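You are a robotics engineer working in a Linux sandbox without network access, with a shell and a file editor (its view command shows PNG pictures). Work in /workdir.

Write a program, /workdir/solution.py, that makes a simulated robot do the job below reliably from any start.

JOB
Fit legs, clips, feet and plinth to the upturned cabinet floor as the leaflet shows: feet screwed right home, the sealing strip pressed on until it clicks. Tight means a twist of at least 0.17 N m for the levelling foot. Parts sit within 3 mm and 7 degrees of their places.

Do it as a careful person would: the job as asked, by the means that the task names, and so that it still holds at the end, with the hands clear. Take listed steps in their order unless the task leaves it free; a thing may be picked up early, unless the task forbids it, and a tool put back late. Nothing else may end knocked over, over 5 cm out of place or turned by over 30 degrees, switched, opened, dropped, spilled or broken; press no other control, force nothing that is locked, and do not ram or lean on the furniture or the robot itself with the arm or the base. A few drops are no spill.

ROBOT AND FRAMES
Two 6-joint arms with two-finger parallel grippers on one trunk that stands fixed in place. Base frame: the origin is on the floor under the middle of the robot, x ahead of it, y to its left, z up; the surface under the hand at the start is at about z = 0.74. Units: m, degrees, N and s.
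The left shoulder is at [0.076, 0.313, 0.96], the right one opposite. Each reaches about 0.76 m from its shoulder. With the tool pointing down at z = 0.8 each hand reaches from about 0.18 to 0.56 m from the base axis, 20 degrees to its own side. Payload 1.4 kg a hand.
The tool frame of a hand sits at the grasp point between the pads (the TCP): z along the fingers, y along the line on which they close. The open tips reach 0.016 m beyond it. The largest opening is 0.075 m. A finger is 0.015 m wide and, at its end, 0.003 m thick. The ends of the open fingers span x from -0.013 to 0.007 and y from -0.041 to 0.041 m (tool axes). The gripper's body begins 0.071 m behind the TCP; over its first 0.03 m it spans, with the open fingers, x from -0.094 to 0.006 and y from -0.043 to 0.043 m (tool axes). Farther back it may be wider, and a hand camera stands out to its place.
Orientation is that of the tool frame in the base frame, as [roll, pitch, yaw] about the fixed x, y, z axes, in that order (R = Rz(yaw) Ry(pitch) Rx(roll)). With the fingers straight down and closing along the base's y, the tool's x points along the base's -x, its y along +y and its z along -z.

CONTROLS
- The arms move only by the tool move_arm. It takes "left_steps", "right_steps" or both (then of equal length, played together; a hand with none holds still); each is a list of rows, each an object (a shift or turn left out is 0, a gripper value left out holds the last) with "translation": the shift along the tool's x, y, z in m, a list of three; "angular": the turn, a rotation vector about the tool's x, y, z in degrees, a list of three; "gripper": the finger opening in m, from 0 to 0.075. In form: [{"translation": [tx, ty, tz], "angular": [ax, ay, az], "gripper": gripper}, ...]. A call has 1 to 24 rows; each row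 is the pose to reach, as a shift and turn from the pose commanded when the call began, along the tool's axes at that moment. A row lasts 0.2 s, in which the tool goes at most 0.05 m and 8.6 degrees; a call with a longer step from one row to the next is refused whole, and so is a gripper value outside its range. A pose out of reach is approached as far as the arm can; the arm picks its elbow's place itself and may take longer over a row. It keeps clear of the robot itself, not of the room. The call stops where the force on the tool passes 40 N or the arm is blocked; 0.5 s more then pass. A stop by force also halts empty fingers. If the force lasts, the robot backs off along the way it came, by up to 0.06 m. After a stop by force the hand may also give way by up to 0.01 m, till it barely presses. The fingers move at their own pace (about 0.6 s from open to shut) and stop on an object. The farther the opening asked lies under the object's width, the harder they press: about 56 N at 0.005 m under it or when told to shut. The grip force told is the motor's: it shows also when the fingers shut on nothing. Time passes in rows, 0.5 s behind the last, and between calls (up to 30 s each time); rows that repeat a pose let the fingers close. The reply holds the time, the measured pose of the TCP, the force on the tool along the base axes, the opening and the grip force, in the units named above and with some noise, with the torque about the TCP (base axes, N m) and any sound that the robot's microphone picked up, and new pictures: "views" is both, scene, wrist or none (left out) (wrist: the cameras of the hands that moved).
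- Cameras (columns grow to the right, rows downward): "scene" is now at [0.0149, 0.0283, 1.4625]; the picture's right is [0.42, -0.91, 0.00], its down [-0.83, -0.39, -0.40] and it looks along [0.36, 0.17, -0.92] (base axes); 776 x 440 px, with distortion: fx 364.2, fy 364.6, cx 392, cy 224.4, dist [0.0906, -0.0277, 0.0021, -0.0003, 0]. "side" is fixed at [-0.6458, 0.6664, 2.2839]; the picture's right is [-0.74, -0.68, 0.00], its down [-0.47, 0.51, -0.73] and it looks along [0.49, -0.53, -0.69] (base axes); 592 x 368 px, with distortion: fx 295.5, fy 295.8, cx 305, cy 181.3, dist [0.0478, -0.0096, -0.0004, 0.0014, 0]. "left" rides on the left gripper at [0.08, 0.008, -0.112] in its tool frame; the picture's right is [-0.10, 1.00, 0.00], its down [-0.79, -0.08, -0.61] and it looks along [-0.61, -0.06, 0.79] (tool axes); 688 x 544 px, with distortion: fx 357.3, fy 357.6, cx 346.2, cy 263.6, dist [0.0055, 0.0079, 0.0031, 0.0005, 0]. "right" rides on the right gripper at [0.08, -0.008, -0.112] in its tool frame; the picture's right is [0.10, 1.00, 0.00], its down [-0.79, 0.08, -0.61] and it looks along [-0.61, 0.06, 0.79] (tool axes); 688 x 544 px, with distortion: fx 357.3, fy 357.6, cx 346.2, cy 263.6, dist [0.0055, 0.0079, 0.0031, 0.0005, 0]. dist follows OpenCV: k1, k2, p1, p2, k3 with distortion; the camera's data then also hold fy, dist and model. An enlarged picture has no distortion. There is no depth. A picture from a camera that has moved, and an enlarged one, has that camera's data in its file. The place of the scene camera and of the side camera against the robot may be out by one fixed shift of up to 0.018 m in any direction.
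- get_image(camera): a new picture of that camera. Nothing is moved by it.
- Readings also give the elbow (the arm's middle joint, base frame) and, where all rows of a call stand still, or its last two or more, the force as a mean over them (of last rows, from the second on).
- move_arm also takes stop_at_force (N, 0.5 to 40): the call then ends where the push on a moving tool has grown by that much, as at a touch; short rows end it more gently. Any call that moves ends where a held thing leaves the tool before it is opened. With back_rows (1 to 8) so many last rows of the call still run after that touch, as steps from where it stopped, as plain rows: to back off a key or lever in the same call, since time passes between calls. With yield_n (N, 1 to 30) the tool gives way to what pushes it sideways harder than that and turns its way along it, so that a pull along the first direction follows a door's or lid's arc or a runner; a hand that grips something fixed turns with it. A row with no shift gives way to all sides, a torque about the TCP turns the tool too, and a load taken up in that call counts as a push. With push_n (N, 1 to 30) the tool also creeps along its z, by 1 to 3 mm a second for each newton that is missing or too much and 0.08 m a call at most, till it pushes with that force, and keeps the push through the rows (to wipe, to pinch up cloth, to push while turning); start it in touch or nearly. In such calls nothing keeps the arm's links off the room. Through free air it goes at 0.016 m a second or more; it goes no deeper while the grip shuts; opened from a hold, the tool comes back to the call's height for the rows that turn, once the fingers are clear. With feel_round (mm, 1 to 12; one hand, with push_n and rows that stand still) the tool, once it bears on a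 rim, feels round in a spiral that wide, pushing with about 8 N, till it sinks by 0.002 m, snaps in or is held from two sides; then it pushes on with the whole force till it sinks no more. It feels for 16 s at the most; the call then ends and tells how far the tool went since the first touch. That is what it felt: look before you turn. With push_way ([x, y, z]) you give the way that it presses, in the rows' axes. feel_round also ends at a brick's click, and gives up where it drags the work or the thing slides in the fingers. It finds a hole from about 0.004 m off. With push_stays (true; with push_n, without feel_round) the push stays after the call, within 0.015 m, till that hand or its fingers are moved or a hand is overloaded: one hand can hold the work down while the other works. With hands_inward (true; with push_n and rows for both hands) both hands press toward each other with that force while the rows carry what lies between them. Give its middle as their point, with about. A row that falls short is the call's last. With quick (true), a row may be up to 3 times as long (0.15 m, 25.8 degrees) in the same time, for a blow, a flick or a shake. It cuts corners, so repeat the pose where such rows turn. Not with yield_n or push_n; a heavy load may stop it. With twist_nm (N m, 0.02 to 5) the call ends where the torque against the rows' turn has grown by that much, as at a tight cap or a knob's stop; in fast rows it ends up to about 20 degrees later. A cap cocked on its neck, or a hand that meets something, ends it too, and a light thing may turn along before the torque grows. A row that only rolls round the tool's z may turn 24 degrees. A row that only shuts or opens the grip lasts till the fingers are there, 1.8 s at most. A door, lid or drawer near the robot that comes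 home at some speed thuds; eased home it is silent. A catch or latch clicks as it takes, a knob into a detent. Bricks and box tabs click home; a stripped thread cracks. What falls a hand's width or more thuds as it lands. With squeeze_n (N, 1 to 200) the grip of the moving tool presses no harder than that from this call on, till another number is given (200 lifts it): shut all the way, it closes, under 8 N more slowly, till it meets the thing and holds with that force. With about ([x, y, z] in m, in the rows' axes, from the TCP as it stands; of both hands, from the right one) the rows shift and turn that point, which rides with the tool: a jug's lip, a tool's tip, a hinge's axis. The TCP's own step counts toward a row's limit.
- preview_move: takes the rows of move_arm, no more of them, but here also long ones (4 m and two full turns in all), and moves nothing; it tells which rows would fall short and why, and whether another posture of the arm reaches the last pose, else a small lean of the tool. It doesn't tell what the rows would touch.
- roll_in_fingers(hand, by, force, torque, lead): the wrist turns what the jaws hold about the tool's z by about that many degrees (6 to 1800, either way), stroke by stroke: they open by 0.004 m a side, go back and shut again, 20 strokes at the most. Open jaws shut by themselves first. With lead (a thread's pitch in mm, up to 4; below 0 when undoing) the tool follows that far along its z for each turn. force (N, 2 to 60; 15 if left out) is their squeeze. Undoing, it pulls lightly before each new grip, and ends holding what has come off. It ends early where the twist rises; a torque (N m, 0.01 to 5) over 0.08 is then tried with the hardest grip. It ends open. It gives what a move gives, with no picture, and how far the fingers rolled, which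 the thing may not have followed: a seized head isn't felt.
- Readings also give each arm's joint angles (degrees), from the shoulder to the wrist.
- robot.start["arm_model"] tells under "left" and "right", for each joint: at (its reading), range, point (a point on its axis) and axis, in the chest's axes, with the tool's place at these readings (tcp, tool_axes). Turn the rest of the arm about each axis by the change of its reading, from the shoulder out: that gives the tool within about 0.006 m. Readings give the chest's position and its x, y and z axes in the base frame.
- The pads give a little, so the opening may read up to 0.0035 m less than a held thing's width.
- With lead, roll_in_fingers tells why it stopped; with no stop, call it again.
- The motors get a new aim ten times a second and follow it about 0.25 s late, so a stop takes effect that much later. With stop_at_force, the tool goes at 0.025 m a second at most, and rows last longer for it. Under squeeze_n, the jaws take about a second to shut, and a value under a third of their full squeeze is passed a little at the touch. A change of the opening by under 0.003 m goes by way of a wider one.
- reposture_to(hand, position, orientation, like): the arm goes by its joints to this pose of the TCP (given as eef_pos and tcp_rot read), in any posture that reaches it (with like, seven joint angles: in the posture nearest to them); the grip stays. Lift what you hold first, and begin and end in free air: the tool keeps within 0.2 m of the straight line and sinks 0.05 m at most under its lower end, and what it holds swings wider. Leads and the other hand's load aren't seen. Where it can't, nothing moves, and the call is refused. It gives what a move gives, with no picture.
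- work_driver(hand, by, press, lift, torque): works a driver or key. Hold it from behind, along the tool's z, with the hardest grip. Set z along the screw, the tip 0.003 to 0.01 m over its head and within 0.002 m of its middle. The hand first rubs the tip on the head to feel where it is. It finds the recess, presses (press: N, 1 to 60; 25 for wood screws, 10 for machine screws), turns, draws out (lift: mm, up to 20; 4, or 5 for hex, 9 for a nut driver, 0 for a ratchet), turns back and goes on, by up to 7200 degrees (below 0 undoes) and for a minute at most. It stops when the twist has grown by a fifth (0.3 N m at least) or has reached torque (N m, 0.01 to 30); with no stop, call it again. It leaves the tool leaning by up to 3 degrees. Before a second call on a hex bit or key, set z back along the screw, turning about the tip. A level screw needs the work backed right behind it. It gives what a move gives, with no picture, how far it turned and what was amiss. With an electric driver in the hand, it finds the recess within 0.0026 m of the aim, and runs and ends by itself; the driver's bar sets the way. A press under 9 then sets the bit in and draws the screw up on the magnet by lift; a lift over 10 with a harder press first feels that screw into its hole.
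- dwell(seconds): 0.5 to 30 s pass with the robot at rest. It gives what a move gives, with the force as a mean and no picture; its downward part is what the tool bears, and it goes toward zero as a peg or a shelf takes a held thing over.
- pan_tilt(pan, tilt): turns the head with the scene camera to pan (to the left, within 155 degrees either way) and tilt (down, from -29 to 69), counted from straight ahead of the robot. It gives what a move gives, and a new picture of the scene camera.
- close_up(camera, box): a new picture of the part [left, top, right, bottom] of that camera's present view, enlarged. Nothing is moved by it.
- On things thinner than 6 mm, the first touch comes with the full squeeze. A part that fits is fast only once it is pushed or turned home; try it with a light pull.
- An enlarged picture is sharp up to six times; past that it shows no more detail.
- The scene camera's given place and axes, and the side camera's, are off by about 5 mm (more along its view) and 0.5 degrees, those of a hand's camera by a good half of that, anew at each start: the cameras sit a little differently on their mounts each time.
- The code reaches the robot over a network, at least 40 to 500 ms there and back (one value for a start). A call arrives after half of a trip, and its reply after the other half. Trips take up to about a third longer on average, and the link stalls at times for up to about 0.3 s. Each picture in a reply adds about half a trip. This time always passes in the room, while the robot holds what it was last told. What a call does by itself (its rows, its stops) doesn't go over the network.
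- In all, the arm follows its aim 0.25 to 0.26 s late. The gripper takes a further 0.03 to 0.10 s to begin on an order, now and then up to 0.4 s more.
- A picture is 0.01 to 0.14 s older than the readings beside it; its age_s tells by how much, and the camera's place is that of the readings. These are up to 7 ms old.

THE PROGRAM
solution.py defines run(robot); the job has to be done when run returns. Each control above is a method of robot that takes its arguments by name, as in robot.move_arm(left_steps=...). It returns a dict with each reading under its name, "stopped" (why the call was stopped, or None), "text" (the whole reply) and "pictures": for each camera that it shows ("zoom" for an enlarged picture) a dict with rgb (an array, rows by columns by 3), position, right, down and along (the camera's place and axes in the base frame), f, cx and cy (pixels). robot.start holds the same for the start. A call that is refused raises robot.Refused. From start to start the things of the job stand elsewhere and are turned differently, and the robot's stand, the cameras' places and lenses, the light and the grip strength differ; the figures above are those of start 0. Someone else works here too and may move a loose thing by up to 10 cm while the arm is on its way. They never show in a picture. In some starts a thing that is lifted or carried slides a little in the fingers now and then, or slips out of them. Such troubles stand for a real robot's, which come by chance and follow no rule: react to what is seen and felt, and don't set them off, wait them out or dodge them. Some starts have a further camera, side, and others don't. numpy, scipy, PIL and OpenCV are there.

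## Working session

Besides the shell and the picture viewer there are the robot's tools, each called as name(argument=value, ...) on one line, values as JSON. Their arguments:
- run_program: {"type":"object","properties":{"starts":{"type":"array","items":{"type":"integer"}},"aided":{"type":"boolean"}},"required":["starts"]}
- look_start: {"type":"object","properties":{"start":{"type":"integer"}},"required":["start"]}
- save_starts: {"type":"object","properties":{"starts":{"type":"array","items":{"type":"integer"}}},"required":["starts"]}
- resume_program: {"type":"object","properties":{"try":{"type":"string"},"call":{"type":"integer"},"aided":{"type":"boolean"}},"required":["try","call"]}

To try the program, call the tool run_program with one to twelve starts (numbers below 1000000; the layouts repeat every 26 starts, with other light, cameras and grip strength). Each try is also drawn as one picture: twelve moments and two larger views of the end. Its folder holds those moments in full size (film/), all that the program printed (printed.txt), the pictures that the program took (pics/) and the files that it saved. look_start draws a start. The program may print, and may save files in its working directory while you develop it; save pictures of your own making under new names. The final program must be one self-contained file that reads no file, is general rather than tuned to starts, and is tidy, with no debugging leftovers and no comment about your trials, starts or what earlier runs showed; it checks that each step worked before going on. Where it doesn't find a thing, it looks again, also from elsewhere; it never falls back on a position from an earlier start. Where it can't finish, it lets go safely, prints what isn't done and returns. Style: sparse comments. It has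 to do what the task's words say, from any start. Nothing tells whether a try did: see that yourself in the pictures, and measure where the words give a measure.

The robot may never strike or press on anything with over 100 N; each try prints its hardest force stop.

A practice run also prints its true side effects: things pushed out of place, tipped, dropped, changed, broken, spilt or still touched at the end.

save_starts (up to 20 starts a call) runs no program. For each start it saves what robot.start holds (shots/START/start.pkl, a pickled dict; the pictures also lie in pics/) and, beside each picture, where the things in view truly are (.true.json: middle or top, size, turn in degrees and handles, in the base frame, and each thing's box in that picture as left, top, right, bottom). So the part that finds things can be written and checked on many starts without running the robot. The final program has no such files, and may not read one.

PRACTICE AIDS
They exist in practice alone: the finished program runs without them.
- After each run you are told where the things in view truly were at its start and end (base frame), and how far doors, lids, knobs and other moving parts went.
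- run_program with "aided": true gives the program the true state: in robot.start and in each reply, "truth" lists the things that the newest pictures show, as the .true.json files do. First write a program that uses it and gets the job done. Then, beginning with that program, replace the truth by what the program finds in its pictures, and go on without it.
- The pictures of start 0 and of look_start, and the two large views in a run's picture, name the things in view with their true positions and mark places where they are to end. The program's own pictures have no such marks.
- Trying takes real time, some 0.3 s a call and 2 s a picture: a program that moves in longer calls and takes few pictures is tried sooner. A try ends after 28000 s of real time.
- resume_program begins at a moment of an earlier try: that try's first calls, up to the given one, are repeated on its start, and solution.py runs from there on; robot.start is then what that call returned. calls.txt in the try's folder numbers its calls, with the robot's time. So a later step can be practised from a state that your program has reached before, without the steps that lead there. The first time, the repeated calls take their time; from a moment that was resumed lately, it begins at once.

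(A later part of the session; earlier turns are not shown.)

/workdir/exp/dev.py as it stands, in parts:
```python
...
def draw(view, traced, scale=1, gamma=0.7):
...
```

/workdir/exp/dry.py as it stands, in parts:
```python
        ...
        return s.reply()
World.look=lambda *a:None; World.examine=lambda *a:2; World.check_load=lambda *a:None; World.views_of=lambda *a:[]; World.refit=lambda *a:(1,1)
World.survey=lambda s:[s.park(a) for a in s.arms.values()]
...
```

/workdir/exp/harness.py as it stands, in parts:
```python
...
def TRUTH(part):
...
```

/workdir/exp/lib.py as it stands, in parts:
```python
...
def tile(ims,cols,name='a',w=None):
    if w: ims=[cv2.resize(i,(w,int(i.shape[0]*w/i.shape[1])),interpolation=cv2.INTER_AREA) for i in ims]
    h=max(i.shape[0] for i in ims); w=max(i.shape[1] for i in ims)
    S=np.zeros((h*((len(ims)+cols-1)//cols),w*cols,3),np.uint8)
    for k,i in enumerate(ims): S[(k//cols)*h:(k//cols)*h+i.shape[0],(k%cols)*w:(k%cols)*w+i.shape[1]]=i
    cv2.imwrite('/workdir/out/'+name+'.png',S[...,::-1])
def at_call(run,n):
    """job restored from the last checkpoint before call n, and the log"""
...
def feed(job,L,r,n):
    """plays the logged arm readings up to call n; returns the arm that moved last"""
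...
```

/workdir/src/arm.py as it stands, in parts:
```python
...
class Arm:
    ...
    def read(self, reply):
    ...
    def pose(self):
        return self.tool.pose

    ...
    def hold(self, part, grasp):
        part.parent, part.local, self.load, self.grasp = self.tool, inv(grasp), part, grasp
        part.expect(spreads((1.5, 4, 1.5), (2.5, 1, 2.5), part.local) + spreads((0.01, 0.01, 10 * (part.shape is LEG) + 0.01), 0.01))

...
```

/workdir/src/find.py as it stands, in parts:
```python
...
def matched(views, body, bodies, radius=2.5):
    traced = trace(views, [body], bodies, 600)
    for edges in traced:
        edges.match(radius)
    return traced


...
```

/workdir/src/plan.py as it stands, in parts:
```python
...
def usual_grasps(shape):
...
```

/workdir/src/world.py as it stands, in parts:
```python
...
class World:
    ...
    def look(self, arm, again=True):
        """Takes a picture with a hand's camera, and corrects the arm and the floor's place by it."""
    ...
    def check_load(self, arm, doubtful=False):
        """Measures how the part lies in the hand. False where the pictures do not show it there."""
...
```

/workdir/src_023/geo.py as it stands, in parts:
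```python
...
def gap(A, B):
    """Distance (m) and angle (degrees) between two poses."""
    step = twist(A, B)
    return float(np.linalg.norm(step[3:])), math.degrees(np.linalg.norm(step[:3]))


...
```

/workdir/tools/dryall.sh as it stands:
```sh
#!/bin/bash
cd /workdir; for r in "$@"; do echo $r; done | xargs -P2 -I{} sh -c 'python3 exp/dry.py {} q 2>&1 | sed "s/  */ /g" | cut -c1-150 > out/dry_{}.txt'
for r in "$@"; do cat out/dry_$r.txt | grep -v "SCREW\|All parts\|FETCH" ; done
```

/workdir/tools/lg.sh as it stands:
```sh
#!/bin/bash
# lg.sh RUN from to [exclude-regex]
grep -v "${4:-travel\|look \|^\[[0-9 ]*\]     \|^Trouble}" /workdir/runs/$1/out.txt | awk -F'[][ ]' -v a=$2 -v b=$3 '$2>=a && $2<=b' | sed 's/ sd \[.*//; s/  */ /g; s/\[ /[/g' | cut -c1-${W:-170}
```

```bash
cd /workdir; sed -n 120,291p src/find.py; sed -i 's/World.check_load=lambda \*a:None/World.check_load=lambda *a:True/' exp/dry.py; time tools/dryall.sh 024_start0 024_start2 024_start5 024_start15 024_start25 024_start18 024_start7 024_start14
```

```text
        return self.view.inside(pixels, 15) & (self.near[row, column] * (depth - 0.015) < 1) & (depth > 0)

    def box(self, body, stride=2):
        spots = self.view.project(apply(body.pose, body.shape.corners))[0] / stride
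        return np.clip([spots.min(0), spots.max(0)], -200, 200 + self.view.size // stride).astype(int) + [[0], [1]]

    def judge(self, body):
        """The evidence for a body, and the area where it would stand out from what is behind it (square metres)."""
        (a, b), (c, d) = box = np.clip(self.box(body), 0, self.near.shape[::-1])
        near, label = render(self.view, [body], 2, box)
        row, column = np.nonzero((near > self.near[b:d, a:c] * 0.995) & (near > 0) & (self.open[b:d, a:c] > 0)
                                 & (label != self.label[b:d, a:c]))
        area = (2 / self.view.f[0] / near[row, column]) ** 2
        odds = self.odds[label[row, column], row + b, column + a] - self.plain[row + b, column + a]
        return float(np.clip(odds / 1.5, -1, 1) @ area), float(area.sum())

    def blobs(self, shape):
        """Unexplained patches of a shape's material: their area and their middle pixel."""
        mask = (cv2.blur(self.evidence(shape.materials[0]), (3, 3)) > 0.35).astype(np.uint8)
        if shape is not CLIP:
            mask = cv2.morphologyEx(mask, cv2.MORPH_OPEN, np.ones((3, 3)))
        _, _, stats, middles = cv2.connectedComponentsWithStats(cv2.morphologyEx(mask, cv2.MORPH_CLOSE, np.ones((5, 5))))
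        depths = self.view.project(self.view.ground(2 * middles[1:], TABLE_Z + 0.03))[1]
        areas = stats[1:, 4] * (2 * depths / self.view.f[0]) ** 2
        return [(area, 2 * middle) for area, middle, depth in zip(areas, middles[1:], depths)
                if area > 0.008 * shape.radius and 0.08 < depth < self.view.f[0] / 550]

    def landed(self, shape, turns, pixels, terrain):
        """Poses of a shape, so turned, that has come down along these pixels' rays onto the terrain."""
        points = (surface(shape) - shape.middle) @ np.swapaxes(turns, 1, 2)
        rises = np.arange(0, 0.12, 0.003)
        heights = TABLE_Z - points[..., 2].min(1)[:, None] + rises
        middles = np.stack([self.view.ground(pixels, z[:, None]) for z in heights.T], 1)
        poses = np.tile(np.eye(4), (len(turns), 1, 1))
        for T, R, spots, way in zip(poses, turns, points, middles):
            sunk = terrain.height(way[:, None] + spots) - way[:, None, 2] - spots[:, 2]
            cost = np.clip(sunk, 0, 0.015).mean(1) + 0.03 * rises - 0.5 * np.minimum(sunk.max(1), 0)
            T[:3, :3], T[:3, 3] = R, way[cost.argmin()] - R @ shape.middle
        return poses

    def guesses(self, shape, pixel, terrain):
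        """For each way of resting, the bodies whose outlines best cover the evidence near a pixel."""
        depth = self.view.project(self.view.ground(pixel, TABLE_Z + 0.03))[1]
        size = shape.radius * self.view.f[0] / depth
        k = int(np.clip(size / (100 if shape.radius > 0.1 else 50) + 0.5, 1, 4))
        evidence, pad = self.evidence(shape.materials[0]) * (self.near * (depth - shape.radius) < 1), 400
        evidence = np.pad(cv2.blur(evidence, (k | 1, k | 1))[::k, ::k], pad)
        ranked = []
        for turns in map(np.array, RESTS[shape]):
            pixels, reach = np.tile(pixel, (len(turns), 1)), min(int(0.4 * size / k) + 1, 150)
            for _ in range(2):
                scores = []
                for T, spot in zip(self.landed(shape, turns, pixels, terrain), pixels):
                    body = Frame(T, None, shape)
                    box = self.box(body, 2 * k)
                    outline = (render(self.view, [body], 2 * k, box)[1] == shape.materials[0]).astype(np.float32)
                    (a, b), (c, d) = box + pad + [[-reach], [reach]]
                    _, score, _, shift = cv2.minMaxLoc(cv2.matchTemplate(evidence[b:d, a:c], outline, cv2.TM_CCORR))
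                    spot += 2 * k * (np.array(shift) - reach)
                    scores.append(score)
                order = np.argsort(scores)[::-1][:len(turns) // 2 + 1]
                turns, pixels, reach = turns[order], pixels[order], reach // 3 + 1
            poses = self.landed(shape, turns, pixels, terrain)
            unlike = [i for i, T in enumerate(poses) if turn_between(shape, T, poses[0]) > 30][:1]
            ranked += [(scores[order[i]], Frame(poses[i], None, shape)) for i in [0] + unlike]
        top = max(score for score, _ in ranked)
        return [body for score, body in sorted(ranked, key=lambda entry: -entry[0]) if score >= top - 0.4 * abs(top)][:9]


def turn_between(shape, A, B):
    return min(gap(A, B @ same)[1] for same in SAME[shape])


def round_middle(body, turn, shift):
    """The spread of turns about a body's middle and of shifts, along the base's axes."""
    R = body.pose[:3, :3]
    return spreads(turn, shift, pose(R, -R @ body.shape.middle))


def unrest(body, terrain):
    """How far a body would still drop or topple; it may be a little beside where it is thought to be."""
    leans = np.array([I3] + [rz(turn) @ rx(10) @ rz(-turn) for turn in range(0, 360, 45)])
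    points = (surface(body.shape, 0.005) - body.shape.middle) @ np.swapaxes(leans @ body.pose[:3, :3], 1, 2)
    drops = []
    for shift in np.array([(0, 0, 0), (3, 0, 0), (-3, 0, 0), (0, 3, 0), (0, -3, 0)]) * MM:
        rest = (terrain.height(body.middle + shift + points) - points[..., 2]).max(1)
        drops.append(rest[0] - rest.min() + 0.3 * min(abs(body.middle[2] - rest[0]), 0.008))
    return min(drops)


def edge_score(traced):
    return sum(((e.trust > 0.15) & (abs(e.misses()) < 1.6)).sum() - 0.5 * len(e.trust) for e in traced)


def matched(views, body, bodies, radius=2.5):
    traced = trace(views, [body], bodies, 600)
    for edges in traced:
        edges.match(radius)
    return traced


def slide(views, body, bodies):
    """Moves a long body along itself to where its ends show, and fits it there."""
    start, scores = body.local, {}
    for shift in range(-100, 101, 4):
        body.local = start @ at(x=shift)
        scores[shift] = edge_score(matched(views, body, bodies, 3)) - 3 * (abs(shift) > 4)
    body.local = start @ at(x=max(scores, key=scores.get))
    body.expect(body.spread + spreads(0.1, (4, 0.1, 0.1)))
    return fit(views, [body], bodies, [body], (4, 2.5, 2))


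def merit(body, studies, traced):
    """How much of the pictures a body explains (square metres), and how well, from 0 to 2."""
    evidence, area = np.sum([study.judge(body) for study in studies], 0)
    share, count = support(traced, within=1.8)
    plausible = count >= 25 and share > 0.45 and evidence > 0.1 * area
    return evidence + edge_score(traced) * body.shape.spacing * 6 * MM ** 2, evidence / area + share if plausible else 0


def lookalikes(body):
    centre = pose(None, body.shape.middle if body.shape is not CLIP else (0, 0, 0.01))
    return [Frame(body.pose @ centre @ pose(R) @ inv(centre), None, body.shape) for R in LOOKALIKES[body.shape]]


def best_guess(guesses, study, studies, bodies, terrain):
    """Fits guessed bodies to the pictures. Returns the best one, and how well they bear it out."""
    shape, spot = guesses[0].shape, guesses[0].middle
    others = [other for other in studies if other is not study and other.judge(guesses[0])[1] > 0.008 * shape.radius]
    studies = [study] + sorted(others, key=lambda other: other.view.project(spot)[1] / other.view.f[0])[:2]
    views = [other.view for other in studies]

    def tried(body):
        scene, loose = bodies + [body], round_middle(body, 2 if shape.radius > 0.1 else 6, (4, 4, 2))
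        loose += spreads((5 * (shape is PLINTH) + 0.01, 0.01, 0.01), 0.01)
        body.expect(loose)
        search(views[0], trace(views[:1], [body], scene), body, loose, 300)
        fit(views[:1], [body], scene, [body], (4, 2.5), 150)
        if len(views) > 1:
            ray = np.append(np.zeros(3), unit(apply(inv(body.pose), views[0].frame.pose[:3, 3]) - shape.middle))
            search(views[1], trace(views[1:2], [body], scene), body, body.spread * 4 + np.outer(ray, ray) * 0.006 ** 2, 200)
            body.expect(loose)
        traced = fit(views, [body], scene, [body], (5, 3.5, 2.5, 2), 150)
        score, quality = merit(body, studies, traced)
        score += 0.0004 * (shape is PLINTH) * body.pose[:3, 2] @ [0, 0.7, 1] - 0.15 * unrest(body, terrain)
        DEBUG(shape, body, (score, quality), studies, traced, terrain)  #D
        return score, quality, body

    best = max(map(tried, guesses), key=lambda result: result[0])
    if best[1] > 0.8:
        best = max([best, *map(tried, lookalikes(best[2]))], key=lambda result: result[0])
        if shape in (PLINTH, STRIP):
            return best[2], merit(best[2], studies, slide(views, best[2], bodies + [best[2]]))[1]
    return best[2], best[1]


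def detect(shape, count, studies, bodies, terrain):
    """Finds up to count more bodies of a shape."""
    found, tried = {}, []
    while sum(quality > 1.5 for quality in found.values()) < count and len(tried) < count + 6:
        blobs = [(area, pixel, study) for study in studies for area, pixel in study.blobs(shape)
                 if not any(study is other and np.linalg.norm(pixel - spot) < 12 for spot, other in tried)]
        if not blobs:
            break
        _, pixel, study = max(blobs, key=lambda blob: blob[0])
        tried.append((pixel, study))
        body, quality = best_guess(study.guesses(shape, pixel, terrain), study, studies, bodies + list(found), terrain)
        if quality > 1.1 and all(np.linalg.norm(body.middle - other.middle) > 0.028 for other in found):
            found[body] = quality
            for study in studies:
                study.explain(bodies + list(found))
    return sorted(found, key=found.get, reverse=True)[:count]
[81 128] DELIVER leg left [('insert', inf), ('set_down', 69.6), ('hand_over', 13.8)]
024_start0 calls 596 sim 1010 cpu 85
[58 88] DELIVER leg right [('insert', inf), ('insert', inf), ('set_down', 70.0), ('hand_over', 15.1)]
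[95 151] DELIVER leg left [('insert', inf), ('set_down', 66.7), ('hand_over', 16.9)]
[536 924] DELIVER plinth left [('insert', inf), ('set_down', inf), ('hand_over', 18.7)]
024_start2 calls 622 sim 1075 cpu 52
[530 898] DELIVER plinth left [('insert', inf), ('set_down', inf), ('hand_over', 34.8)]
[543 929] DELIVER plinth right [('insert', inf), ('set_down', 14.9), ('hand_over', 41.4)]
[584 1001] DELIVER sealing strip right [('insert', inf), ('set_down', 16.5), ('hand_over', inf)]
024_start5 calls 648 sim 1100 cpu 56
[85 135] DELIVER leg right [('insert', inf), ('set_down', 69.2), ('hand_over', 13.1)]
[576 988] DELIVER plinth left [('insert', inf), ('set_down', inf), ('hand_over', 34.5)]
[588 1016] DELIVER plinth right [('insert', inf), ('set_down', 19.0), ('hand_over', inf)]
[632 1090] DELIVER sealing strip right [('insert', inf), ('set_down', inf), ('hand_over', 16.1)]
024_start15 calls 689 sim 1185 cpu 34
[59 95] travel left [0.59 0.15 0.87] 3 cut 7.3
[136 217] DELIVER clip left [('insert', inf), ('set_down', 18.5), ('hand_over', 40.4)]
[453 769] DELIVER foot right [('insert', inf), ('set_down', 16.8), ('hand_over', inf)]
[590 1009] DELIVER plinth left [('insert', inf), ('set_down', inf), ('hand_over', 34.4)]
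[602 1037] DELIVER plinth right [('insert', inf), ('set_down', 13.6), ('hand_over', 41.3)]
024_start25 calls 691 sim 1177 cpu 50
[82 128] DELIVER leg right [('insert', inf), ('set_down', inf), ('hand_over', 15.0)]
[543 912] travel left [0.35 0.22 0.89] 5 cut 0.3
[570 955] DELIVER sealing strip right [('insert', inf), ('set_down', inf), ('hand_over', 16.3)]
024_start18 calls 630 sim 1052 cpu 32
[130 190] DELIVER clip left [('insert', inf), ('set_down', 25.9), ('hand_over', 25.3)]
Trouble: no foot is to be seen
[430 732] TROUBLE no foot is to be seen <- advance:268
Trouble: no foot is to be seen
[434 739] TROUBLE no foot is to be seen <- advance:268
Trouble: no foot is to be seen
[436 741] TROUBLE no foot is to be seen <- advance:268
Trouble: no foot is to be seen
[438 743] TROUBLE no foot is to be seen <- advance:268
Trouble: no foot is to be seen
[440 745] TROUBLE no foot is to be seen <- advance:268
Trouble: no foot is to be seen
[442 746] TROUBLE no foot is to be seen <- advance:268
Trouble: no foot is to be seen
[444 748] TROUBLE no foot is to be seen <- advance:268
Trouble: no foot is to be seen
[446 750] TROUBLE no foot is to be seen <- advance:268
Not done: foot, plinth, sealing strip
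024_start7 calls 446 sim 750 cpu 40
024_start14 calls 633 sim 1052 cpu 15
real	3m12.668s
user	5m56.092s
sys	0m7.116s
```

```bash
cd /workdir; cat exp/dev.py | head -60; ls exp; for s in 7:452 0:419 22:224 18:338 18:347 18:131 2:94 24:84; do r=${s%:*}; c=${s#*:}; echo "== $s"; W=170 tools/lg.sh 024_start$r $((c-8)) $c 'entry|stage' | tail -9; done
```

```text
# ======== dev harness (not part of the final program)
import pickle, time, os, sys, traceback
np.set_printoptions(precision=2, suppress=True, linewidth=170)
class Logged:
    def __init__(s, robot):
        s._r = robot; s.Refused = robot.Refused; s.start = robot.start; s.n = 0; s.last = robot.start; s.truth = []; s.floor = None
        s.f = open('log.pkl', 'wb'); s._save('start', {}, robot.start)
    def _save(s, name, kw, r):
        e = dict(r) if isinstance(r, dict) else {'refused': str(r)}
        e['pictures'] = {c: {**{k: v for k, v in p.items() if k != 'rgb'}, 'jpg': cv2.imencode('.png', p['rgb'][..., ::-1], [cv2.IMWRITE_PNG_COMPRESSION, 1])[1]} for c, p in e.get('pictures', {}).items()}
        e['call'], e['kw'] = name, kw
        pickle.dump(e, s.f); s.f.flush()
    def __getattr__(s, name):
        fn = getattr(s._r, name)
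        def call(**kw):
            s.n += 1
            try: r = fn(**kw)
            except s.Refused as err:
                s._save(name, kw, err); raise
            s._save(name, kw, r)
            if 't' in r: s.last = r
            if r.get('truth') and r.get('pictures'):
                s.truth = r['truth'] + [t for t in s.truth if not any(u['name'] == t['name'] and np.linalg.norm(np.subtract(u['centre'], t['centre'])) < 0.02 for u in r['truth'])]
                s.floor = next((t for t in r['truth'] if t['name'] == 'cabinet floor'), s.floor)
            return r
        return call
def truth_pose(t, shape):
    R = rz(t['yaw']); return pose(R, np.array(t['centre']) - R @ shape.middle)
def down(p, yaw=0, tilt=0):
    return pose(rz(yaw) @ ry(180 - tilt), p)
def draw(view, traced, scale=1, gamma=0.7):
    im = (255 * (view.rgb / 255.) ** gamma).astype(np.uint8)
    im = cv2.resize(im, None, fx=scale, fy=scale, interpolation=cv2.INTER_CUBIC)
    for e in traced:
        if e.view is not view: continue
        ok = (e.trust > 0.15) & (abs(e.misses()) < 1.3)
        for p, o, s in zip(e.pixels(), ok, e.strong):
            q = ((p + 0.5) * scale - 0.5) * 16
            cv2.circle(im, (int(q[0]), int(q[1])), 18, ((0, 255, 0) if s else (0, 200, 255)) if o else ((255, 0, 0) if s else (255, 0, 255)), -1, cv2.LINE_AA, 4)
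    return im
def tw(A, B):
    t = twist(A, B); return np.r_[np.degrees(t[:3]), t[3:] * 1e3]
all.sh
base0.py
cal1.py
cal2.py
dev.py
drift.py
dry.py
e1.py
e10.py
e2.py
e3.py
e4.py
e5.py
e6.py
e7.py
e8.py
e9.py
ed.py
ek1.py
fd0.py
fd1.py
fd2.py
fd3.py
feas.py
fing.py
harness.py
kin0.py
lags.py
lib.py
off.py
one.py
pathchk.py
replay.py
sh1.py
shapes0.py
st.py
st2.py
survonly.py
t1.py
t10.py
t11.py
t2.py
t3.py
t4.py
t5.py
t6.py
t7.py
t8.py
t9.py
tn1.py
tn2.py
tw.py
util0.py
v1.py
v2.py
why.py
== 7:452
[452 1213] look right sup 0.87 31 floor 0.00 2 cam [0.01 -0.05 -0.06 0.09 0.17 0.06] floor [0. -0. 0.01]
[452 1213] look right sup 0.87 31 floor 0.00 2 cam [0.01 -0.05 -0.06 0.09 0.17 0.06] floor [0. -0. 0.01]
[452 1213] refit foot 0.27 45 score 2 [0.32 1.48 -0.03 -1.26 0.51 1.17]
[452 1213] refit foot 0.24 45 score -4 [0.15 -0.72 -0.02 -0.04 0.33 0.15]
[452 1213] refit foot 0.12 74 score -32 [0.9 -1.95 0.09 0.96 -1.14 -2.04]
[452 1213] refit foot 0.04 45 score -14 [0.43 0.28 -0.04 1.33 0.87 0.9 ]
[452 1213] refit foot 0.41 54 score 10 [1.27 -4.91 -0.09 11.66 2.44 0.38]
[452 1213] refit foot 0.13 55 score -16 [1.09 -1.95 -0.05 3.67 2.02 0.48]
[452 1213] TROUBLE the foot is not seen in the hand <- advance:2186 fetch:2222 take:2247 check_load:1880
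== 0:419
[418 942] shut 47.5 of 49.0 56.0 [-0.9 2.1 3.8]
[419 943] look left sup 0.62 89 floor 0.56 59 cam [0. 0.08 0.03 0.07 -0.02 0.15] floor [-0. -0.04 0.02]
[419 943] refit foot 0.32 22 score -2 [-0.04 -0.4 -0. 0.77 0.92 -0.3 ]
[419 943] refit foot 0.32 22 score -2 [-0.06 -0.41 -0. 0.8 0.93 -0.32]
[419 943] refit foot 0.17 54 score -26 [-0.06 -0.11 -0. -3.39 6.25 -5.99]
[419 943] refit foot 0.05 21 score -10 [-0.49 0.52 -0. -0.89 -0.78 0.91]
[419 943] refit foot 0.06 17 score -8 [-0.05 0.02 0. -0.03 -0.07 0.02]
[419 943] refit foot -0.01 11 score -6 [-0.31 0.19 0. -0.3 -0.48 0.12]
[419 943] TROUBLE the foot is not seen in the hand <- advance:2186 fetch:2222 take:2247 check_load:1880
== 22:224
[223 431] shut 48.5 of 49.0 55.3 [-0.6 0.9 2.8]
[224 433] look left sup 0.85 107 floor 0.81 81 cam [0.09 0.07 -0.06 0.01 -0.4 -0.07] floor [-0.03 0.02 0.02]
[224 433] refit foot 0.40 58 score -1 [-0.09 0.23 0. 0.11 0. 1.95]
[224 433] refit foot 0.37 59 score 4 [0.1 -0.19 0. 1.02 0.05 0.79]
[224 433] refit foot 0.20 83 score -32 [0.65 2.85 -0.03 2.24 -0.83 -5.97]
[224 433] refit foot 0.25 55 score -15 [-0.46 -1.25 -0. 6.61 -0.38 4.89]
[224 433] refit foot 0.16 57 score -30 [-0.89 -8.9 -0.04 14.26 -1.54 7.25]
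[224 433] refit foot 0.12 57 score -38 [2.04 -11.37 0.06 19.23 3.31 6.02]
[224 433] TROUBLE the foot is not seen in the hand <- advance:2186 fetch:2222 take:2247 check_load:1880
== 18:338
[337 699] travel left [0.58 0.33 0.9 ] 2 cut 0.0
[338 704] look left sup 0.97 78 floor 0.98 61 cam [0.04 0.15 0.12 0.22 -0.2 -0.33] floor [0.02 -1.9 -1.18]
[338 704] refit foot 0.27 15 score 26 [-1.54 0.6 -0.01 -0.4 -1.65 -0.24]
[338 704] refit foot 0.33 15 score -32 [1.87 -0.52 -0.01 2.62 9.07 19.63]
[338 704] refit foot 0.24 29 score -41 [-6.44 -1.35 -0.05 1.57 -2.49 -3.88]
[338 704] refit foot 0.32 10 score -15 [5.49 -1.54 -0.05 2.06 5.69 8.91]
[338 704] refit foot 0.18 2 score -34 [1.44 -0.43 -0.01 0.37 1.13 -0.01]
[338 704] refit foot 0.18 0 score -31 [5.12 -0.43 -0.05 0.83 8.86 4.08]
[338 704] TROUBLE the foot is not seen in the hand <- advance:2180 deliver:2325 insert:2387 check_load:1880
== 18:347
[346 710] travel left [0.58 0.33 0.9 ] 1 cut 0.0
[347 716] look left sup 1.00 85 floor 1.00 26 cam [-0.01 -0.04 -0.06 -0.17 0.06 -0.15] floor [0.1 -2.07 -0.88]
[347 716] refit foot 0.41 44 score -9 [-3.69 0.26 -0.02 -0.55 -4.43 1.24]
[347 716] refit foot 0.16 37 score -40 [1.46 -0.34 -0.2 2.1 -5.19 -2.8 ]
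[347 716] refit foot 0.21 63 score -50 [-3.2 -0.62 -0.03 0.58 -2.81 -3.27]
[347 716] refit foot 0.24 38 score -4 [0.51 -0.89 -0. 2.16 4.39 8.13]
[347 716] refit foot 0.17 36 score -38 [0.43 -1.49 -0. 2.5 2.52 4.41]
[347 716] refit foot 0.12 32 score -30 [6.95 -1.11 -0.07 1.76 10.77 4.1 ]
[347 716] TROUBLE the foot is not seen in the hand <- advance:2180 deliver:2325 insert:2387 check_load:1880
== 18:131
[131 309] refit leg 0.26 11 score -30 [-0.36 6.08 -5.75 -10.27 -0.86 11.02]
[131 309] refit leg 0.27 10 score -34 [2.73 5.52 -19.75 -7.25 4.09 8.67]
[131 309] refit leg 0.20 7 score -46 [4.26 2.1 -6.74 -4.15 8.05 6.26]
[131 309] refit leg 0.28 7 score -18 [-0.64 -2.98 -17.36 -0.27 -1.11 -6.41]
[131 309] refit leg 0.21 8 score -32 [-0.86 -0.62 -0.11 0.29 -0.42 -0.95]
[131 309] refit leg 0.19 5 score -45 [0.4 -3.11 -2.39 4.59 0.22 0.41]
[131 309] refit leg 0.21 1 score -44 [-0.62 0.18 2.32 -0.26 -1.44 0.07]
[131 309] refit leg 0.09 3 score -64 [-1.04 -0.79 -1.54 1.84 -2.56 0.07]
[131 309] TROUBLE the leg is not seen in the hand <- advance:2180 deliver:2325 hand_over:2372 check_load:1880
== 2:94
[94 235] refit leg 0.23 7 score -40 [-3.03 -2.85 32.45 11.37 -0.6 -10.69]
[94 235] refit leg 0.26 10 score -34 [4.52 5.43 6.08 -1.59 3.6 -6.77]
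[94 235] refit leg 0.22 9 score -35 [2.5 1.18 23.93 1.77 -1.4 -9.5 ]
[94 235] refit leg 0.35 7 score -14 [0.64 -0.37 -2.46 -0.6 0.04 0.84]
[94 235] refit leg 0.26 2 score -24 [-8.25 -5.46 -24.91 2.09 -3.82 6.47]
[94 235] refit leg 0.41 10 score -6 [0.48 9.1 -7.95 -10. 0.94 -0.27]
[94 235] refit leg 0.31 11 score -24 [-1.66 2.67 -6.89 -5.06 -3.62 2.04]
[94 235] refit leg 0.15 4 score -54 [-0.43 0.04 2.62 0.66 -0.63 -0.04]
[94 235] TROUBLE the leg is not seen in the hand <- advance:2180 deliver:2325 hand_over:2372 check_load:1880
== 24:84
[84 207] refit leg 0.36 1 score -14 [-0.62 -1.08 2.09 1.54 -0.91 -0.64]
[84 207] refit leg 0.23 0 score -40 [-0.43 -0.26 0.44 0.46 -0.51 -0.2 ]
[84 207] refit leg 0.24 1 score -43 [-0.24 -0.53 0.84 0.55 0.23 -0.73]
[84 207] refit leg 0.28 1 score -21 [-0.57 0.2 -5.04 0.02 -0.38 0.76]
[84 207] refit leg 0.33 0 score -18 [0.5 1.11 4.51 -1.11 0.19 0.57]
[84 207] refit leg 0.40 0 score -8 [-1.93 0.17 4.59 -0.07 -2.07 0.31]
[84 207] refit leg 0.33 0 score -21 [-0.38 0.62 3.62 -1.66 -0.33 -0.26]
[84 207] refit leg 0.20 0 score -44 [-0.37 -1.2 5.52 2. -0.59 0.86]
[84 207] TROUBLE the leg is not seen in the hand <- advance:2180 deliver:2325 hand_over:2372 check_load:1880
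```

```bash
cd /workdir; cat > exp/cl.py <<'EOF'
exec(open('/workdir/exp/lib.py').read())
# replay check_load: args run:call:SHAPE ; the grasp is the nominal one from the checkpoint or from the logged pose
ims=[]
for spec in sys.argv[1:]:
    s,c,name=spec.split(':'); c=int(c); run='024_start'+s if '_' not in s else s
    job,L,r=at_call(run,c); W=job.world; shape=globals()[name]
    arm=None
    while r.n<c:
        n=r.n+1
        a=feed(job,L,r,n); arm=a or arm
        e=L[n]
        if a is not None and a.load is None and a.grip_force>20 and a.width>0.006:
            part=min([p for p in W.parts if p.shape is shape and p.parent is None],key=lambda p:np.linalg.norm(p.middle-a.pose[:3,3]))
            G=usual_grasps(shape); i=np.argmin([gap(part.pose@g,a.pose)[0]+gap(part.pose@g,a.pose)[1]*0.001 for g in G.poses]); a.hold(part,G.poses[i])
        elif a is not None and a.picture is not None and n<c:
            import io,contextlib
            with contextlib.redirect_stdout(io.StringIO()):
                try: W.look(a,False)
                except Trouble: pass
    print('==',spec)
    keep=[]
    def SHOT(view,traced,tag): keep.append(draw(view,traced,1,0.5))
    W.close_up=lambda p:[]
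    _l=W.look; W.look=lambda a,again=False:_l(a,False)
    ok=W.check_load(arm); print('->',ok,TRUTH(arm.load)); ims.append(keep[0])
tile(ims,3,w=560)
EOF
python3 exp/cl.py 7:452:FOOT 0:419:FOOT 22:224:FOOT 18:338:FOOT 18:347:FOOT 18:131:LEG 2:94:LEG 24:84:LEG 2>&1 | sed 's/  */ /g' | cut -c1-130
```

```text
== 7:452:FOOT
[452 1213] look right sup 0.87 31 floor 0.00 2 cam [ 0.01 -0.05 -0.06 0.09 0.17 0.07] floor [ 0. -0. 0.01]
[452 1213] look right sup 0.87 31 floor 0.00 2 cam [ 0.01 -0.05 -0.06 0.09 0.16 0.06] floor [ 0. -0. 0.01]
[452 1213] look right sup 0.87 31 floor 0.00 2 cam [ 0.01 -0.05 -0.06 0.09 0.16 0.06] floor [ 0. -0. 0.01]
[452 1213] refit foot 0.62 45 score 14 [-0.25 0.49 -0.01 -0.78 0.04 1.86] sd [1.09 1.84 1.49 1.08 0.51 0.96]
[452 1213] refit foot 0.62 45 score 16 [-0.23 0.88 -0.01 -0.96 0.04 1.97] sd [1.09 1.76 1.49 1.05 0.51 0.94]
[452 1213] refit foot 0.39 74 score -8 [ 0.7 4.93 0.07 5.98 -0.82 -2.38] sd [0.9 1.08 1.49 0.48 0.31 1.1 ]
[452 1213] refit foot 0.64 50 score 11 [ 0.82 -6.15 -0.08 9.09 1.73 -0.07] sd [1.26 2.37 1.49 1.25 0.64 1.15]
[452 1213] refit foot 0.50 54 score 4 [ 0.55 -8.76 -0.03 12.4 0.88 6.31] sd [1.13 2. 1.49 0.91 0.65 1.08]
[452 1213] refit foot 0.28 46 score -9 [ -1.83 -11.75 0.08 19.08 -3.13 5.81] sd [1.03 2.46 1.49 1.33 0.73 2.15]
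-> True truth: d [ 1. 2. -1.] tilt 0/1
== 0:419:FOOT
[419 943] look left sup 0.61 90 floor 0.55 60 cam [ 0. 0.08 0.03 0.07 -0.02 0.15] floor [-0. -0.04 0.02]
[419 943] refit foot 0.91 22 score 9 [-0.84 0.22 -0. -0.28 -0.78 0.81] sd [2.22 1.8 1.49 0.69 1.03 1.07]
-> True truth: d [0. 1. 0.] tilt 1/1
== 22:224:FOOT
[224 433] look left sup 0.85 107 floor 0.81 81 cam [ 0.09 0.07 -0.06 0.01 -0.4 -0.07] floor [-0.03 0.02 0.02]
[224 433] refit foot 0.76 59 score 24 [ 0.03 -0.15 0. 1.17 0.02 0.59] sd [0.44 0.43 1.49 0.44 0.18 0.36]
-> True truth: d [-2. 2. 0.] tilt 0/1
== 18:338:FOOT
[338 704] look left sup 0.97 77 floor 0.98 60 cam [ 0.04 0.15 0.12 0.21 -0.21 -0.31] floor [ 0.03 -1.86 -1.19]
[338 704] refit foot 0.74 58 score 12 [ 2.19 0.57 -0.05 0.36 0.5 -1.3 ] sd [0.55 0.53 1.49 0.31 0.62 0.43]
[338 704] refit foot 0.77 61 score 26 [-1.49 0.57 -0.01 -0.3 -1.51 -0.3 ] sd [0.43 0.48 1.49 0.35 0.66 0.34]
[338 704] refit foot 0.28 93 score -40 [-4.62 -1.06 -0.03 0.58 -2.93 -3.45] sd [1.03 0.86 1.49 0.37 0.78 0.35]
[338 704] refit foot 0.61 61 score 2 [ 2.24 -0.81 -0.02 1. 3.41 10.15] sd [0.54 0.55 1.49 0.34 0.72 0.46]
[338 704] refit foot 0.27 63 score -36 [-3.44 0.91 0.02 -0.2 -1.33 0.83] sd [1.12 0.87 1.49 0.69 1.18 0.74]
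[338 704] refit foot 0.26 69 score -26 [-0.76 -1.05 0. 2.26 2.36 6.17] sd [0.89 0.68 1.49 0.6 0.89 0.92]
-> True truth: d [-2. -0. 1.] tilt 1/1
== 18:347:FOOT
[347 716] look left sup 1.00 85 floor 1.00 26 cam [-0.01 -0.05 -0.06 -0.16 0.07 -0.15] floor [ 0.1 -2.07 -0.88]
[347 716] refit foot 0.79 61 score 33 [-1.19 0.08 -0.01 -0.17 -2.05 -0.09] sd [0.38 0.35 1.49 0.23 0.61 0.28]
-> True truth: d [-1. -1. 0.] tilt 0/0
Traceback (most recent call last):
 File "/workdir/exp/cl.py", line 13, in <module>
 part=min([p for p in W.parts if p.shape is shape and p.parent is None],key=lambda p:np.linalg.norm(p.middle-a.pose[:3,3]))
ValueError: min() iterable argument is empty
```

```bash
cd /workdir; for s in 18:110:131 2:78:100 24:66:84; do IFS=: read r a b <<< "$s"; echo "== $s"; W=150 tools/lg.sh 024_start$r $a $b 'entry|stage' | awk '!/refit/ || n[$1]++<2'; done; cat tools/dc.py | head -20
```

```text
== 18:110:131
[110 258] look right sup 1.00 47 floor 0.00 0 cam [0.02 0.15 0.01 0.26 -0.46 -0.47] floor [0. 0. 0.]
[110 258] examine leg q 1.40 ev 0.84 moved [-0.04 -0.15 0.15] 0 deg truth: d [-0. 1. -0.] tilt 94/95
[110 258] travel right [0.51 -0.06 0.84] 1 cut 0.0
[111 265] look right sup 0.90 226 floor 0.88 176 cam [-0.2 -0.04 0.05 -0.18 0.01 0.14] floor [-0.02 -0. 0.03]
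[111 265] examine leg q 1.36 ev 0.57 moved [-0. -0.01 -0.05] 0 deg truth: d [-0. 1. -0.] tilt 94/95
[111 265] plan right cost 24.4 grasp [-3.86 0.13 40.66] w 31/48 tilt in part 77 world 18 take 3.2
[111 265] travel right [0.52 -0.06 0.82] 2 cut 0.0
[112 272] look right sup 0.88 103 floor 0.78 54 cam [-0.02 0.21 0. 0.71 -0.1 -0.31] floor [0. -0. 0.02]
[112 272] examine leg q 1.33 ev 0.75 moved [0.16 0.07 -0.12] 0 deg truth: d [-1. 1. -0.] tilt 94/95
[117 280] at [-0.03 -0.14 0.32 -0.75 0.51 -1.29] [0.4 -0.3 0.2]
[118 281] shut 33.9 of 31.0 49.9 [-2.9 -1.5 2.4]
[119 283] look right sup 0.88 88 floor 0.77 47 cam [0.07 -0.07 -0.03 -0.63 -0.58 0.24] floor [0.01 -0.12 -0.05]
[119 283] refit leg 0.83 58 score 43 [-1.23 -1.7 -1.51 2.42 -0.32 -0.87]
[119 283] DELIVER leg right [('insert', inf), ('set_down', 19.9), ('hand_over', 16.6)]
[119 283] travel right [0.36 -0.06 1. ] 1 cut 0.0
[120 288] look right sup 0.97 253 floor 0.97 206 cam [-0.01 -0.08 -0. 0.8 -1.08 0.22] floor [-0.03 0.04 -0.07]
[120 288] refit leg 0.94 54 score 50 [-1.27 -1.71 -1.85 3.25 -0.4 -1. ]
[120 288] travel left [0.32 0. 1.04] 1 cut 0.0
[122 295] look left sup 1.00 11 floor 0.00 0 cam [-0.12 0.05 -0.05 0.14 0.22 0.15] floor [0. 0. 0.]
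[122 295] look left sup 1.00 11 floor 0.00 0 cam [-0.12 0.05 -0.05 0.14 0.22 0.15] floor [0. 0. 0.]
[122 295] look left sup 1.00 11 floor 0.00 0 cam [-0.12 0.05 -0.05 0.14 0.22 0.15] floor [0. 0. 0.]
[122 295] refit leg 0.84 38 score 62 [-0.04 2.12 -0.33 -4.68 -0.61 -0.94]
[126 300] reach [0.34 0.15 0.15 0.51 -1.46 -0.11] [-0.7 1. -0.5]
[127 302] shut 26.6 of 27.8 50.8 [-0.1 1.6 0.4]
[129 305] travel right [0.27 -0.34 1. ] 1 cut 0.0
[131 309] look left sup 1.00 7 floor 0.00 0 cam [-0.06 0.05 0. 0.18 0.15 0.26] floor [0. 0. 0.]
[131 309] look left sup 1.00 7 floor 0.00 0 cam [-0.06 0.05 0. 0.18 0.15 0.26] floor [0. 0. 0.]
[131 309] look left sup 1.00 7 floor 0.00 0 cam [-0.06 0.05 0. 0.18 0.15 0.26] floor [0. 0. 0.]
[131 309] refit leg 0.38 10 score -13 [-0.08 3.98 -5.99 -7.73 -0.66 7.13]
[131 309] refit leg 0.26 11 score -30 [-0.36 6.08 -5.75 -10.27 -0.86 11.02]
[131 309] TROUBLE the leg is not seen in the hand <- advance:2180 deliver:2325 hand_over:2372 check_load:1880
== 2:78:100
[79 201] at [0.06 0.02 -0.09 0.4 -0.12 -1.68] [0.9 -0.4 0. ]
[80 203] shut 29.4 of 30.0 55.3 [0.5 -0.4 3.5]
[81 205] look right sup 0.79 108 floor 0.69 70 cam [0.09 0.01 0.02 -0.05 -0.27 0.13] floor [0.02 -0.05 0.03]
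[81 205] refit leg 0.88 67 score 41 [1.29 -0.1 -0.02 0.65 -1.48 2.46]
[81 205] DELIVER leg right [('insert', inf), ('insert', inf), ('set_down', 68.7), ('hand_over', 15.2)]
[81 205] travel right [0.43 -0.02 1.02] 1 cut 0.0
[83 212] look right sup 0.91 276 floor 0.90 233 cam [-0.19 -0.07 -0.08 -0.02 0.41 1.04] floor [0. -0.01 -0.04]
[83 212] refit leg 0.87 23 score 28 [1.19 -0.16 -0.75 1. -1.59 2.9 ]
[83 212] travel left [0.4 0.07 1.04] 1 cut 0.0
[85 219] look left sup 1.00 9 floor 0.00 0 cam [-0. -0.02 0.03 0.05 -0. -0.05] floor [0. 0. 0.]
[85 219] look left sup 1.00 9 floor 0.00 0 cam [-0. -0.02 0.03 0.05 -0. -0.05] floor [0. 0. 0.]
[85 219] look left sup 1.00 9 floor 0.00 0 cam [-0. -0.02 0.03 0.05 -0. -0.05] floor [0. 0. 0.]
[85 219] refit leg 0.85 13 score 22 [0.23 -0.84 0.46 0.69 1.17 -1.95]
[89 224] reach [0.35 0.21 -0.05 -0.33 -0.35 -0.18] [-0.4 0.1 0.4]
[90 226] shut 26.7 of 27.8 55.4 [-0.7 0.7 1.2]
[92 230] travel right [0.27 -0.34 1. ] 1 cut 0.0
[94 235] look left sup 1.00 2 floor 0.00 0 cam [-0.04 0.04 0.03 0.27 0.12 0.35] floor [0. 0. 0.]
[94 235] look left sup 1.00 2 floor 0.00 0 cam [-0.04 0.04 0.03 0.27 0.12 0.35] floor [0. 0. 0.]
[94 235] look left sup 1.00 2 floor 0.00 0 cam [-0.04 0.04 0.03 0.27 0.12 0.35] floor [0. 0. 0.]
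[94 235] refit leg 0.28 9 score -25 [0.18 1.94 -0.43 4.58 -0.03 -6.44]
[94 235] refit leg 0.23 7 score -40 [-3.03 -2.85 32.45 11.37 -0.6 -10.69]
[94 235] TROUBLE the leg is not seen in the hand <- advance:2180 deliver:2325 hand_over:2372 check_load:1880
[96 237] travel left [0.32 0.54 1.02] 1 cut 0.0
== 24:66:84
[71 175] at [-0.13 0.02 -0.26 0.49 -0.65 0.32] [0.4 0. 0.3]
[72 177] shut 29.9 of 33.9 59.8 [-1.3 -0.8 0. ]
[73 180] look left sup 0.86 79 floor 0.92 25 cam [0.01 -0.12 -0.13 -1.05 -0.22 -0.3 ] floor [-0.01 -0.13 -0.09]
[73 180] refit leg 0.66 29 score 8 [3.39 0.2 -5.33 -1.41 2.29 -0.65]
[73 180] refit leg 0.62 29 score 6 [3.15 -0.27 -6.36 -0.64 1.91 -0.74]
[73 180] DELIVER leg left [('insert', inf), ('insert', inf), ('insert', inf), ('set_down', 73.4), ('hand_over', 25.0)]
[73 180] travel left [0.44 0. 1.02] 2 cut 0.0
[74 186] look left sup 0.96 53 floor 0.86 14 cam [-0.01 -0.15 -0. -0.31 -0.11 0.25] floor [0. -0.06 -0.03]
[74 186] refit leg 0.80 50 score 44 [0.23 -0.05 -6.27 -0.05 0.55 0.49]
[74 186] travel right [0.36 -0.02 1.05] 1 cut 0.0
[75 191] look right sup 0.94 178 floor 0.96 137 cam [0.23 0.32 0.04 1.24 0.74 -1.68] floor [0. -0.15 0.14]
[75 191] refit leg 0.44 41 score 32 [-0.06 1.25 0.24 -1.37 0.06 -0.07]
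[79 196] reach [-0.29 -0.51 -0.05 -2.11 0.43 -0.81] [-9.5 -8.4 1.3]
[80 197] shut 27.2 of 27.8 60.2 [-11. -10. 0.3]
[82 201] travel left [0.12 0.58 1. ] 1 cut 0.0
[84 207] look right sup 0.94 133 floor 0.97 93 cam [-0.11 -0.02 0.09 -0.4 0.6 0.9 ] floor [-0.03 0.05 0.06]
[84 207] refit leg 0.36 1 score -14 [-0.62 -1.08 2.09 1.54 -0.91 -0.64]
[84 207] refit leg 0.36 1 score -14 [-0.62 -1.08 2.09 1.54 -0.91 -0.64]
[84 207] TROUBLE the leg is not seen in the hand <- advance:2180 deliver:2325 hand_over:2372 check_load:1880
# dc.py RUNNO s:call[:k],... [w cols] -> first debug jpg of each call
import sys,glob,cv2,numpy as np
w=int(sys.argv[3]) if len(sys.argv)>3 else 450; cols=int(sys.argv[4]) if len(sys.argv)>4 else 3
ims=[]
for it in sys.argv[2].split(','):
    s,c,*k=it.split(':'); f=sorted(glob.glob(f'/workdir/runs/{sys.argv[1]}_start{s}/d*_c{c}_*'))[int(k[0]) if k else 0]
    i=cv2.imread(f); i=cv2.resize(i,(w,int(i.shape[0]*w/i.shape[1])),interpolation=cv2.INTER_AREA); cv2.putText(i,'s'+s+' '+f.split('/')[-1][5:-4],(4,16),0,.55,(0,255,255),2); ims.append(i)
h=max(i.shape[0] for i in ims); S=np.zeros((h*((len(ims)+cols-1)//cols),w*min(cols,len(ims)),3),np.uint8)
for k,i in enumerate(ims): S[(k//cols)*h:(k//cols)*h+i.shape[0],(k%cols)*w:(k%cols)*w+w]=i
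cv2.imwrite('/workdir/out/a.png',S)
```

```bash
cd /workdir; python3 tools/dc.py 024 18:120,18:122,18:131,2:83,2:85,2:94,24:74,24:75,24:84 520 3
```

```text
(no output)
```

View /workdir/out/a.png

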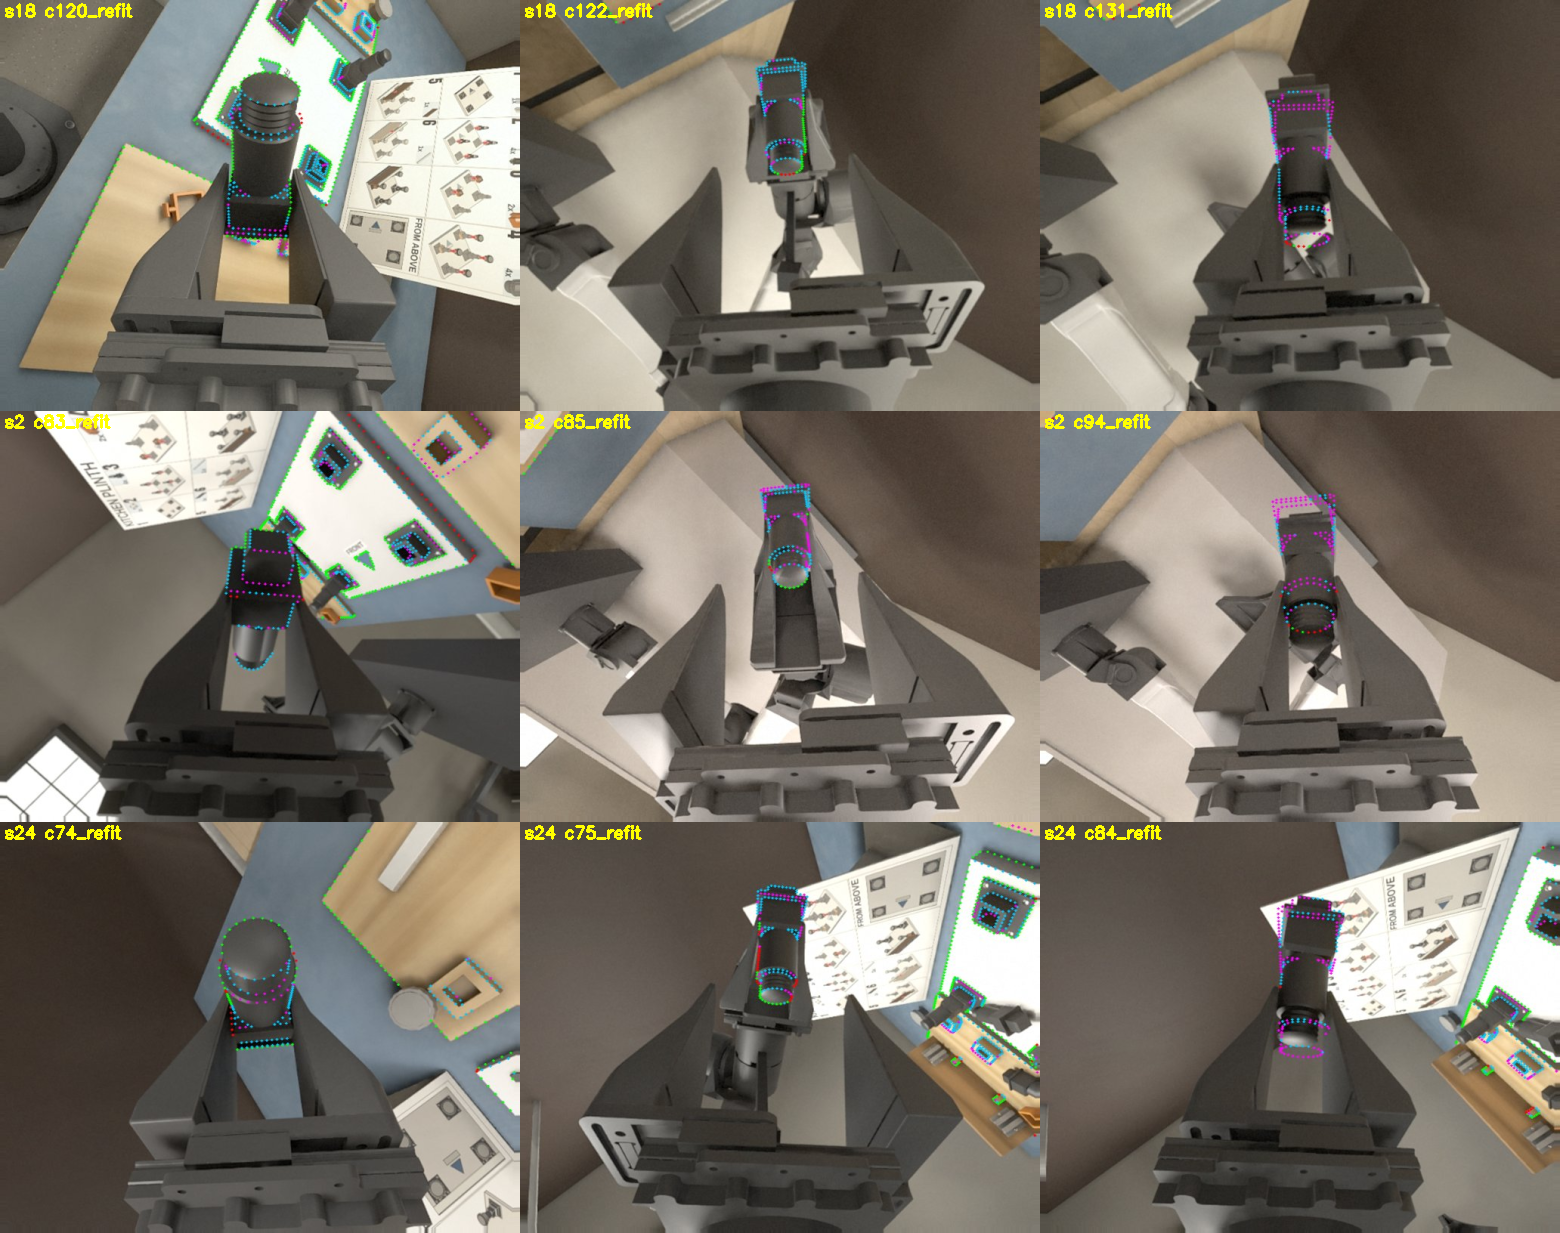

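```bash
cd /workdir; python3 - <<'EOF'
s=open('exp/cl.py').read()
s=s.replace("part=min([p for p in W.parts if p.shape is shape and p.parent is None],key=lambda p:np.linalg.norm(p.middle-a.pose[:3,3]))",
"part=a.partner.load or min([p for p in W.parts if p.shape is shape and p.parent is None],key=lambda p:np.linalg.norm(p.middle-a.pose[:3,3])); a.partner.load=None")
s=s.replace("if a is not None and a.load is None and a.grip_force>20 and a.width>0.006:","if a is not None and a.load is None and a.grip_force>20 and a.width>0.006 and e['kw'][a.hand+'_steps'][-1].get('gripper')==0:")
s=s.replace("ims.append(keep[0])","p=arm.load; v=W.last; ims.append(draw(v,matched([v],p,W.bodies,2),1,0.5))").replace("def SHOT(view,traced,tag): keep.append(draw(view,traced,1,0.5))","def SHOT(view,traced,tag): W.last=view")
open('exp/cl.py','w').write(s)
EOF
python3 exp/cl.py 18:131:LEG 2:94:LEG 24:84:LEG 2>&1 | sed 's/  */ /g' | cut -c1-100 | grep -v look
```

```text
== 18:131:LEG
[131 309] refit leg 0.95 74 score 50 [-0.32 0.68 -0. -2.04 -0.84 0.32] sd [0.25 0.49 0.61 0.35 0.21 
-> True truth: d [-3. 4. -0.] tilt 41/43
== 2:94:LEG
[94 235] refit leg 0.90 58 score 45 [-0.12 2.06 -1.49 -4.26 -0.46 -1.49] sd [0.26 0.33 1.11 0.38 0.3
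-> True truth: d [-0. 2. 1.] tilt 66/66
== 24:84:LEG
[84 207] refit leg 0.79 77 score 47 [-3.1 2.74 -1.52 -6.28 -3.1 -7.23] sd [0.23 0.62 0.67 0.46 0.22 
-> True truth: d [ 1. 0. -1.] tilt 53/54
```

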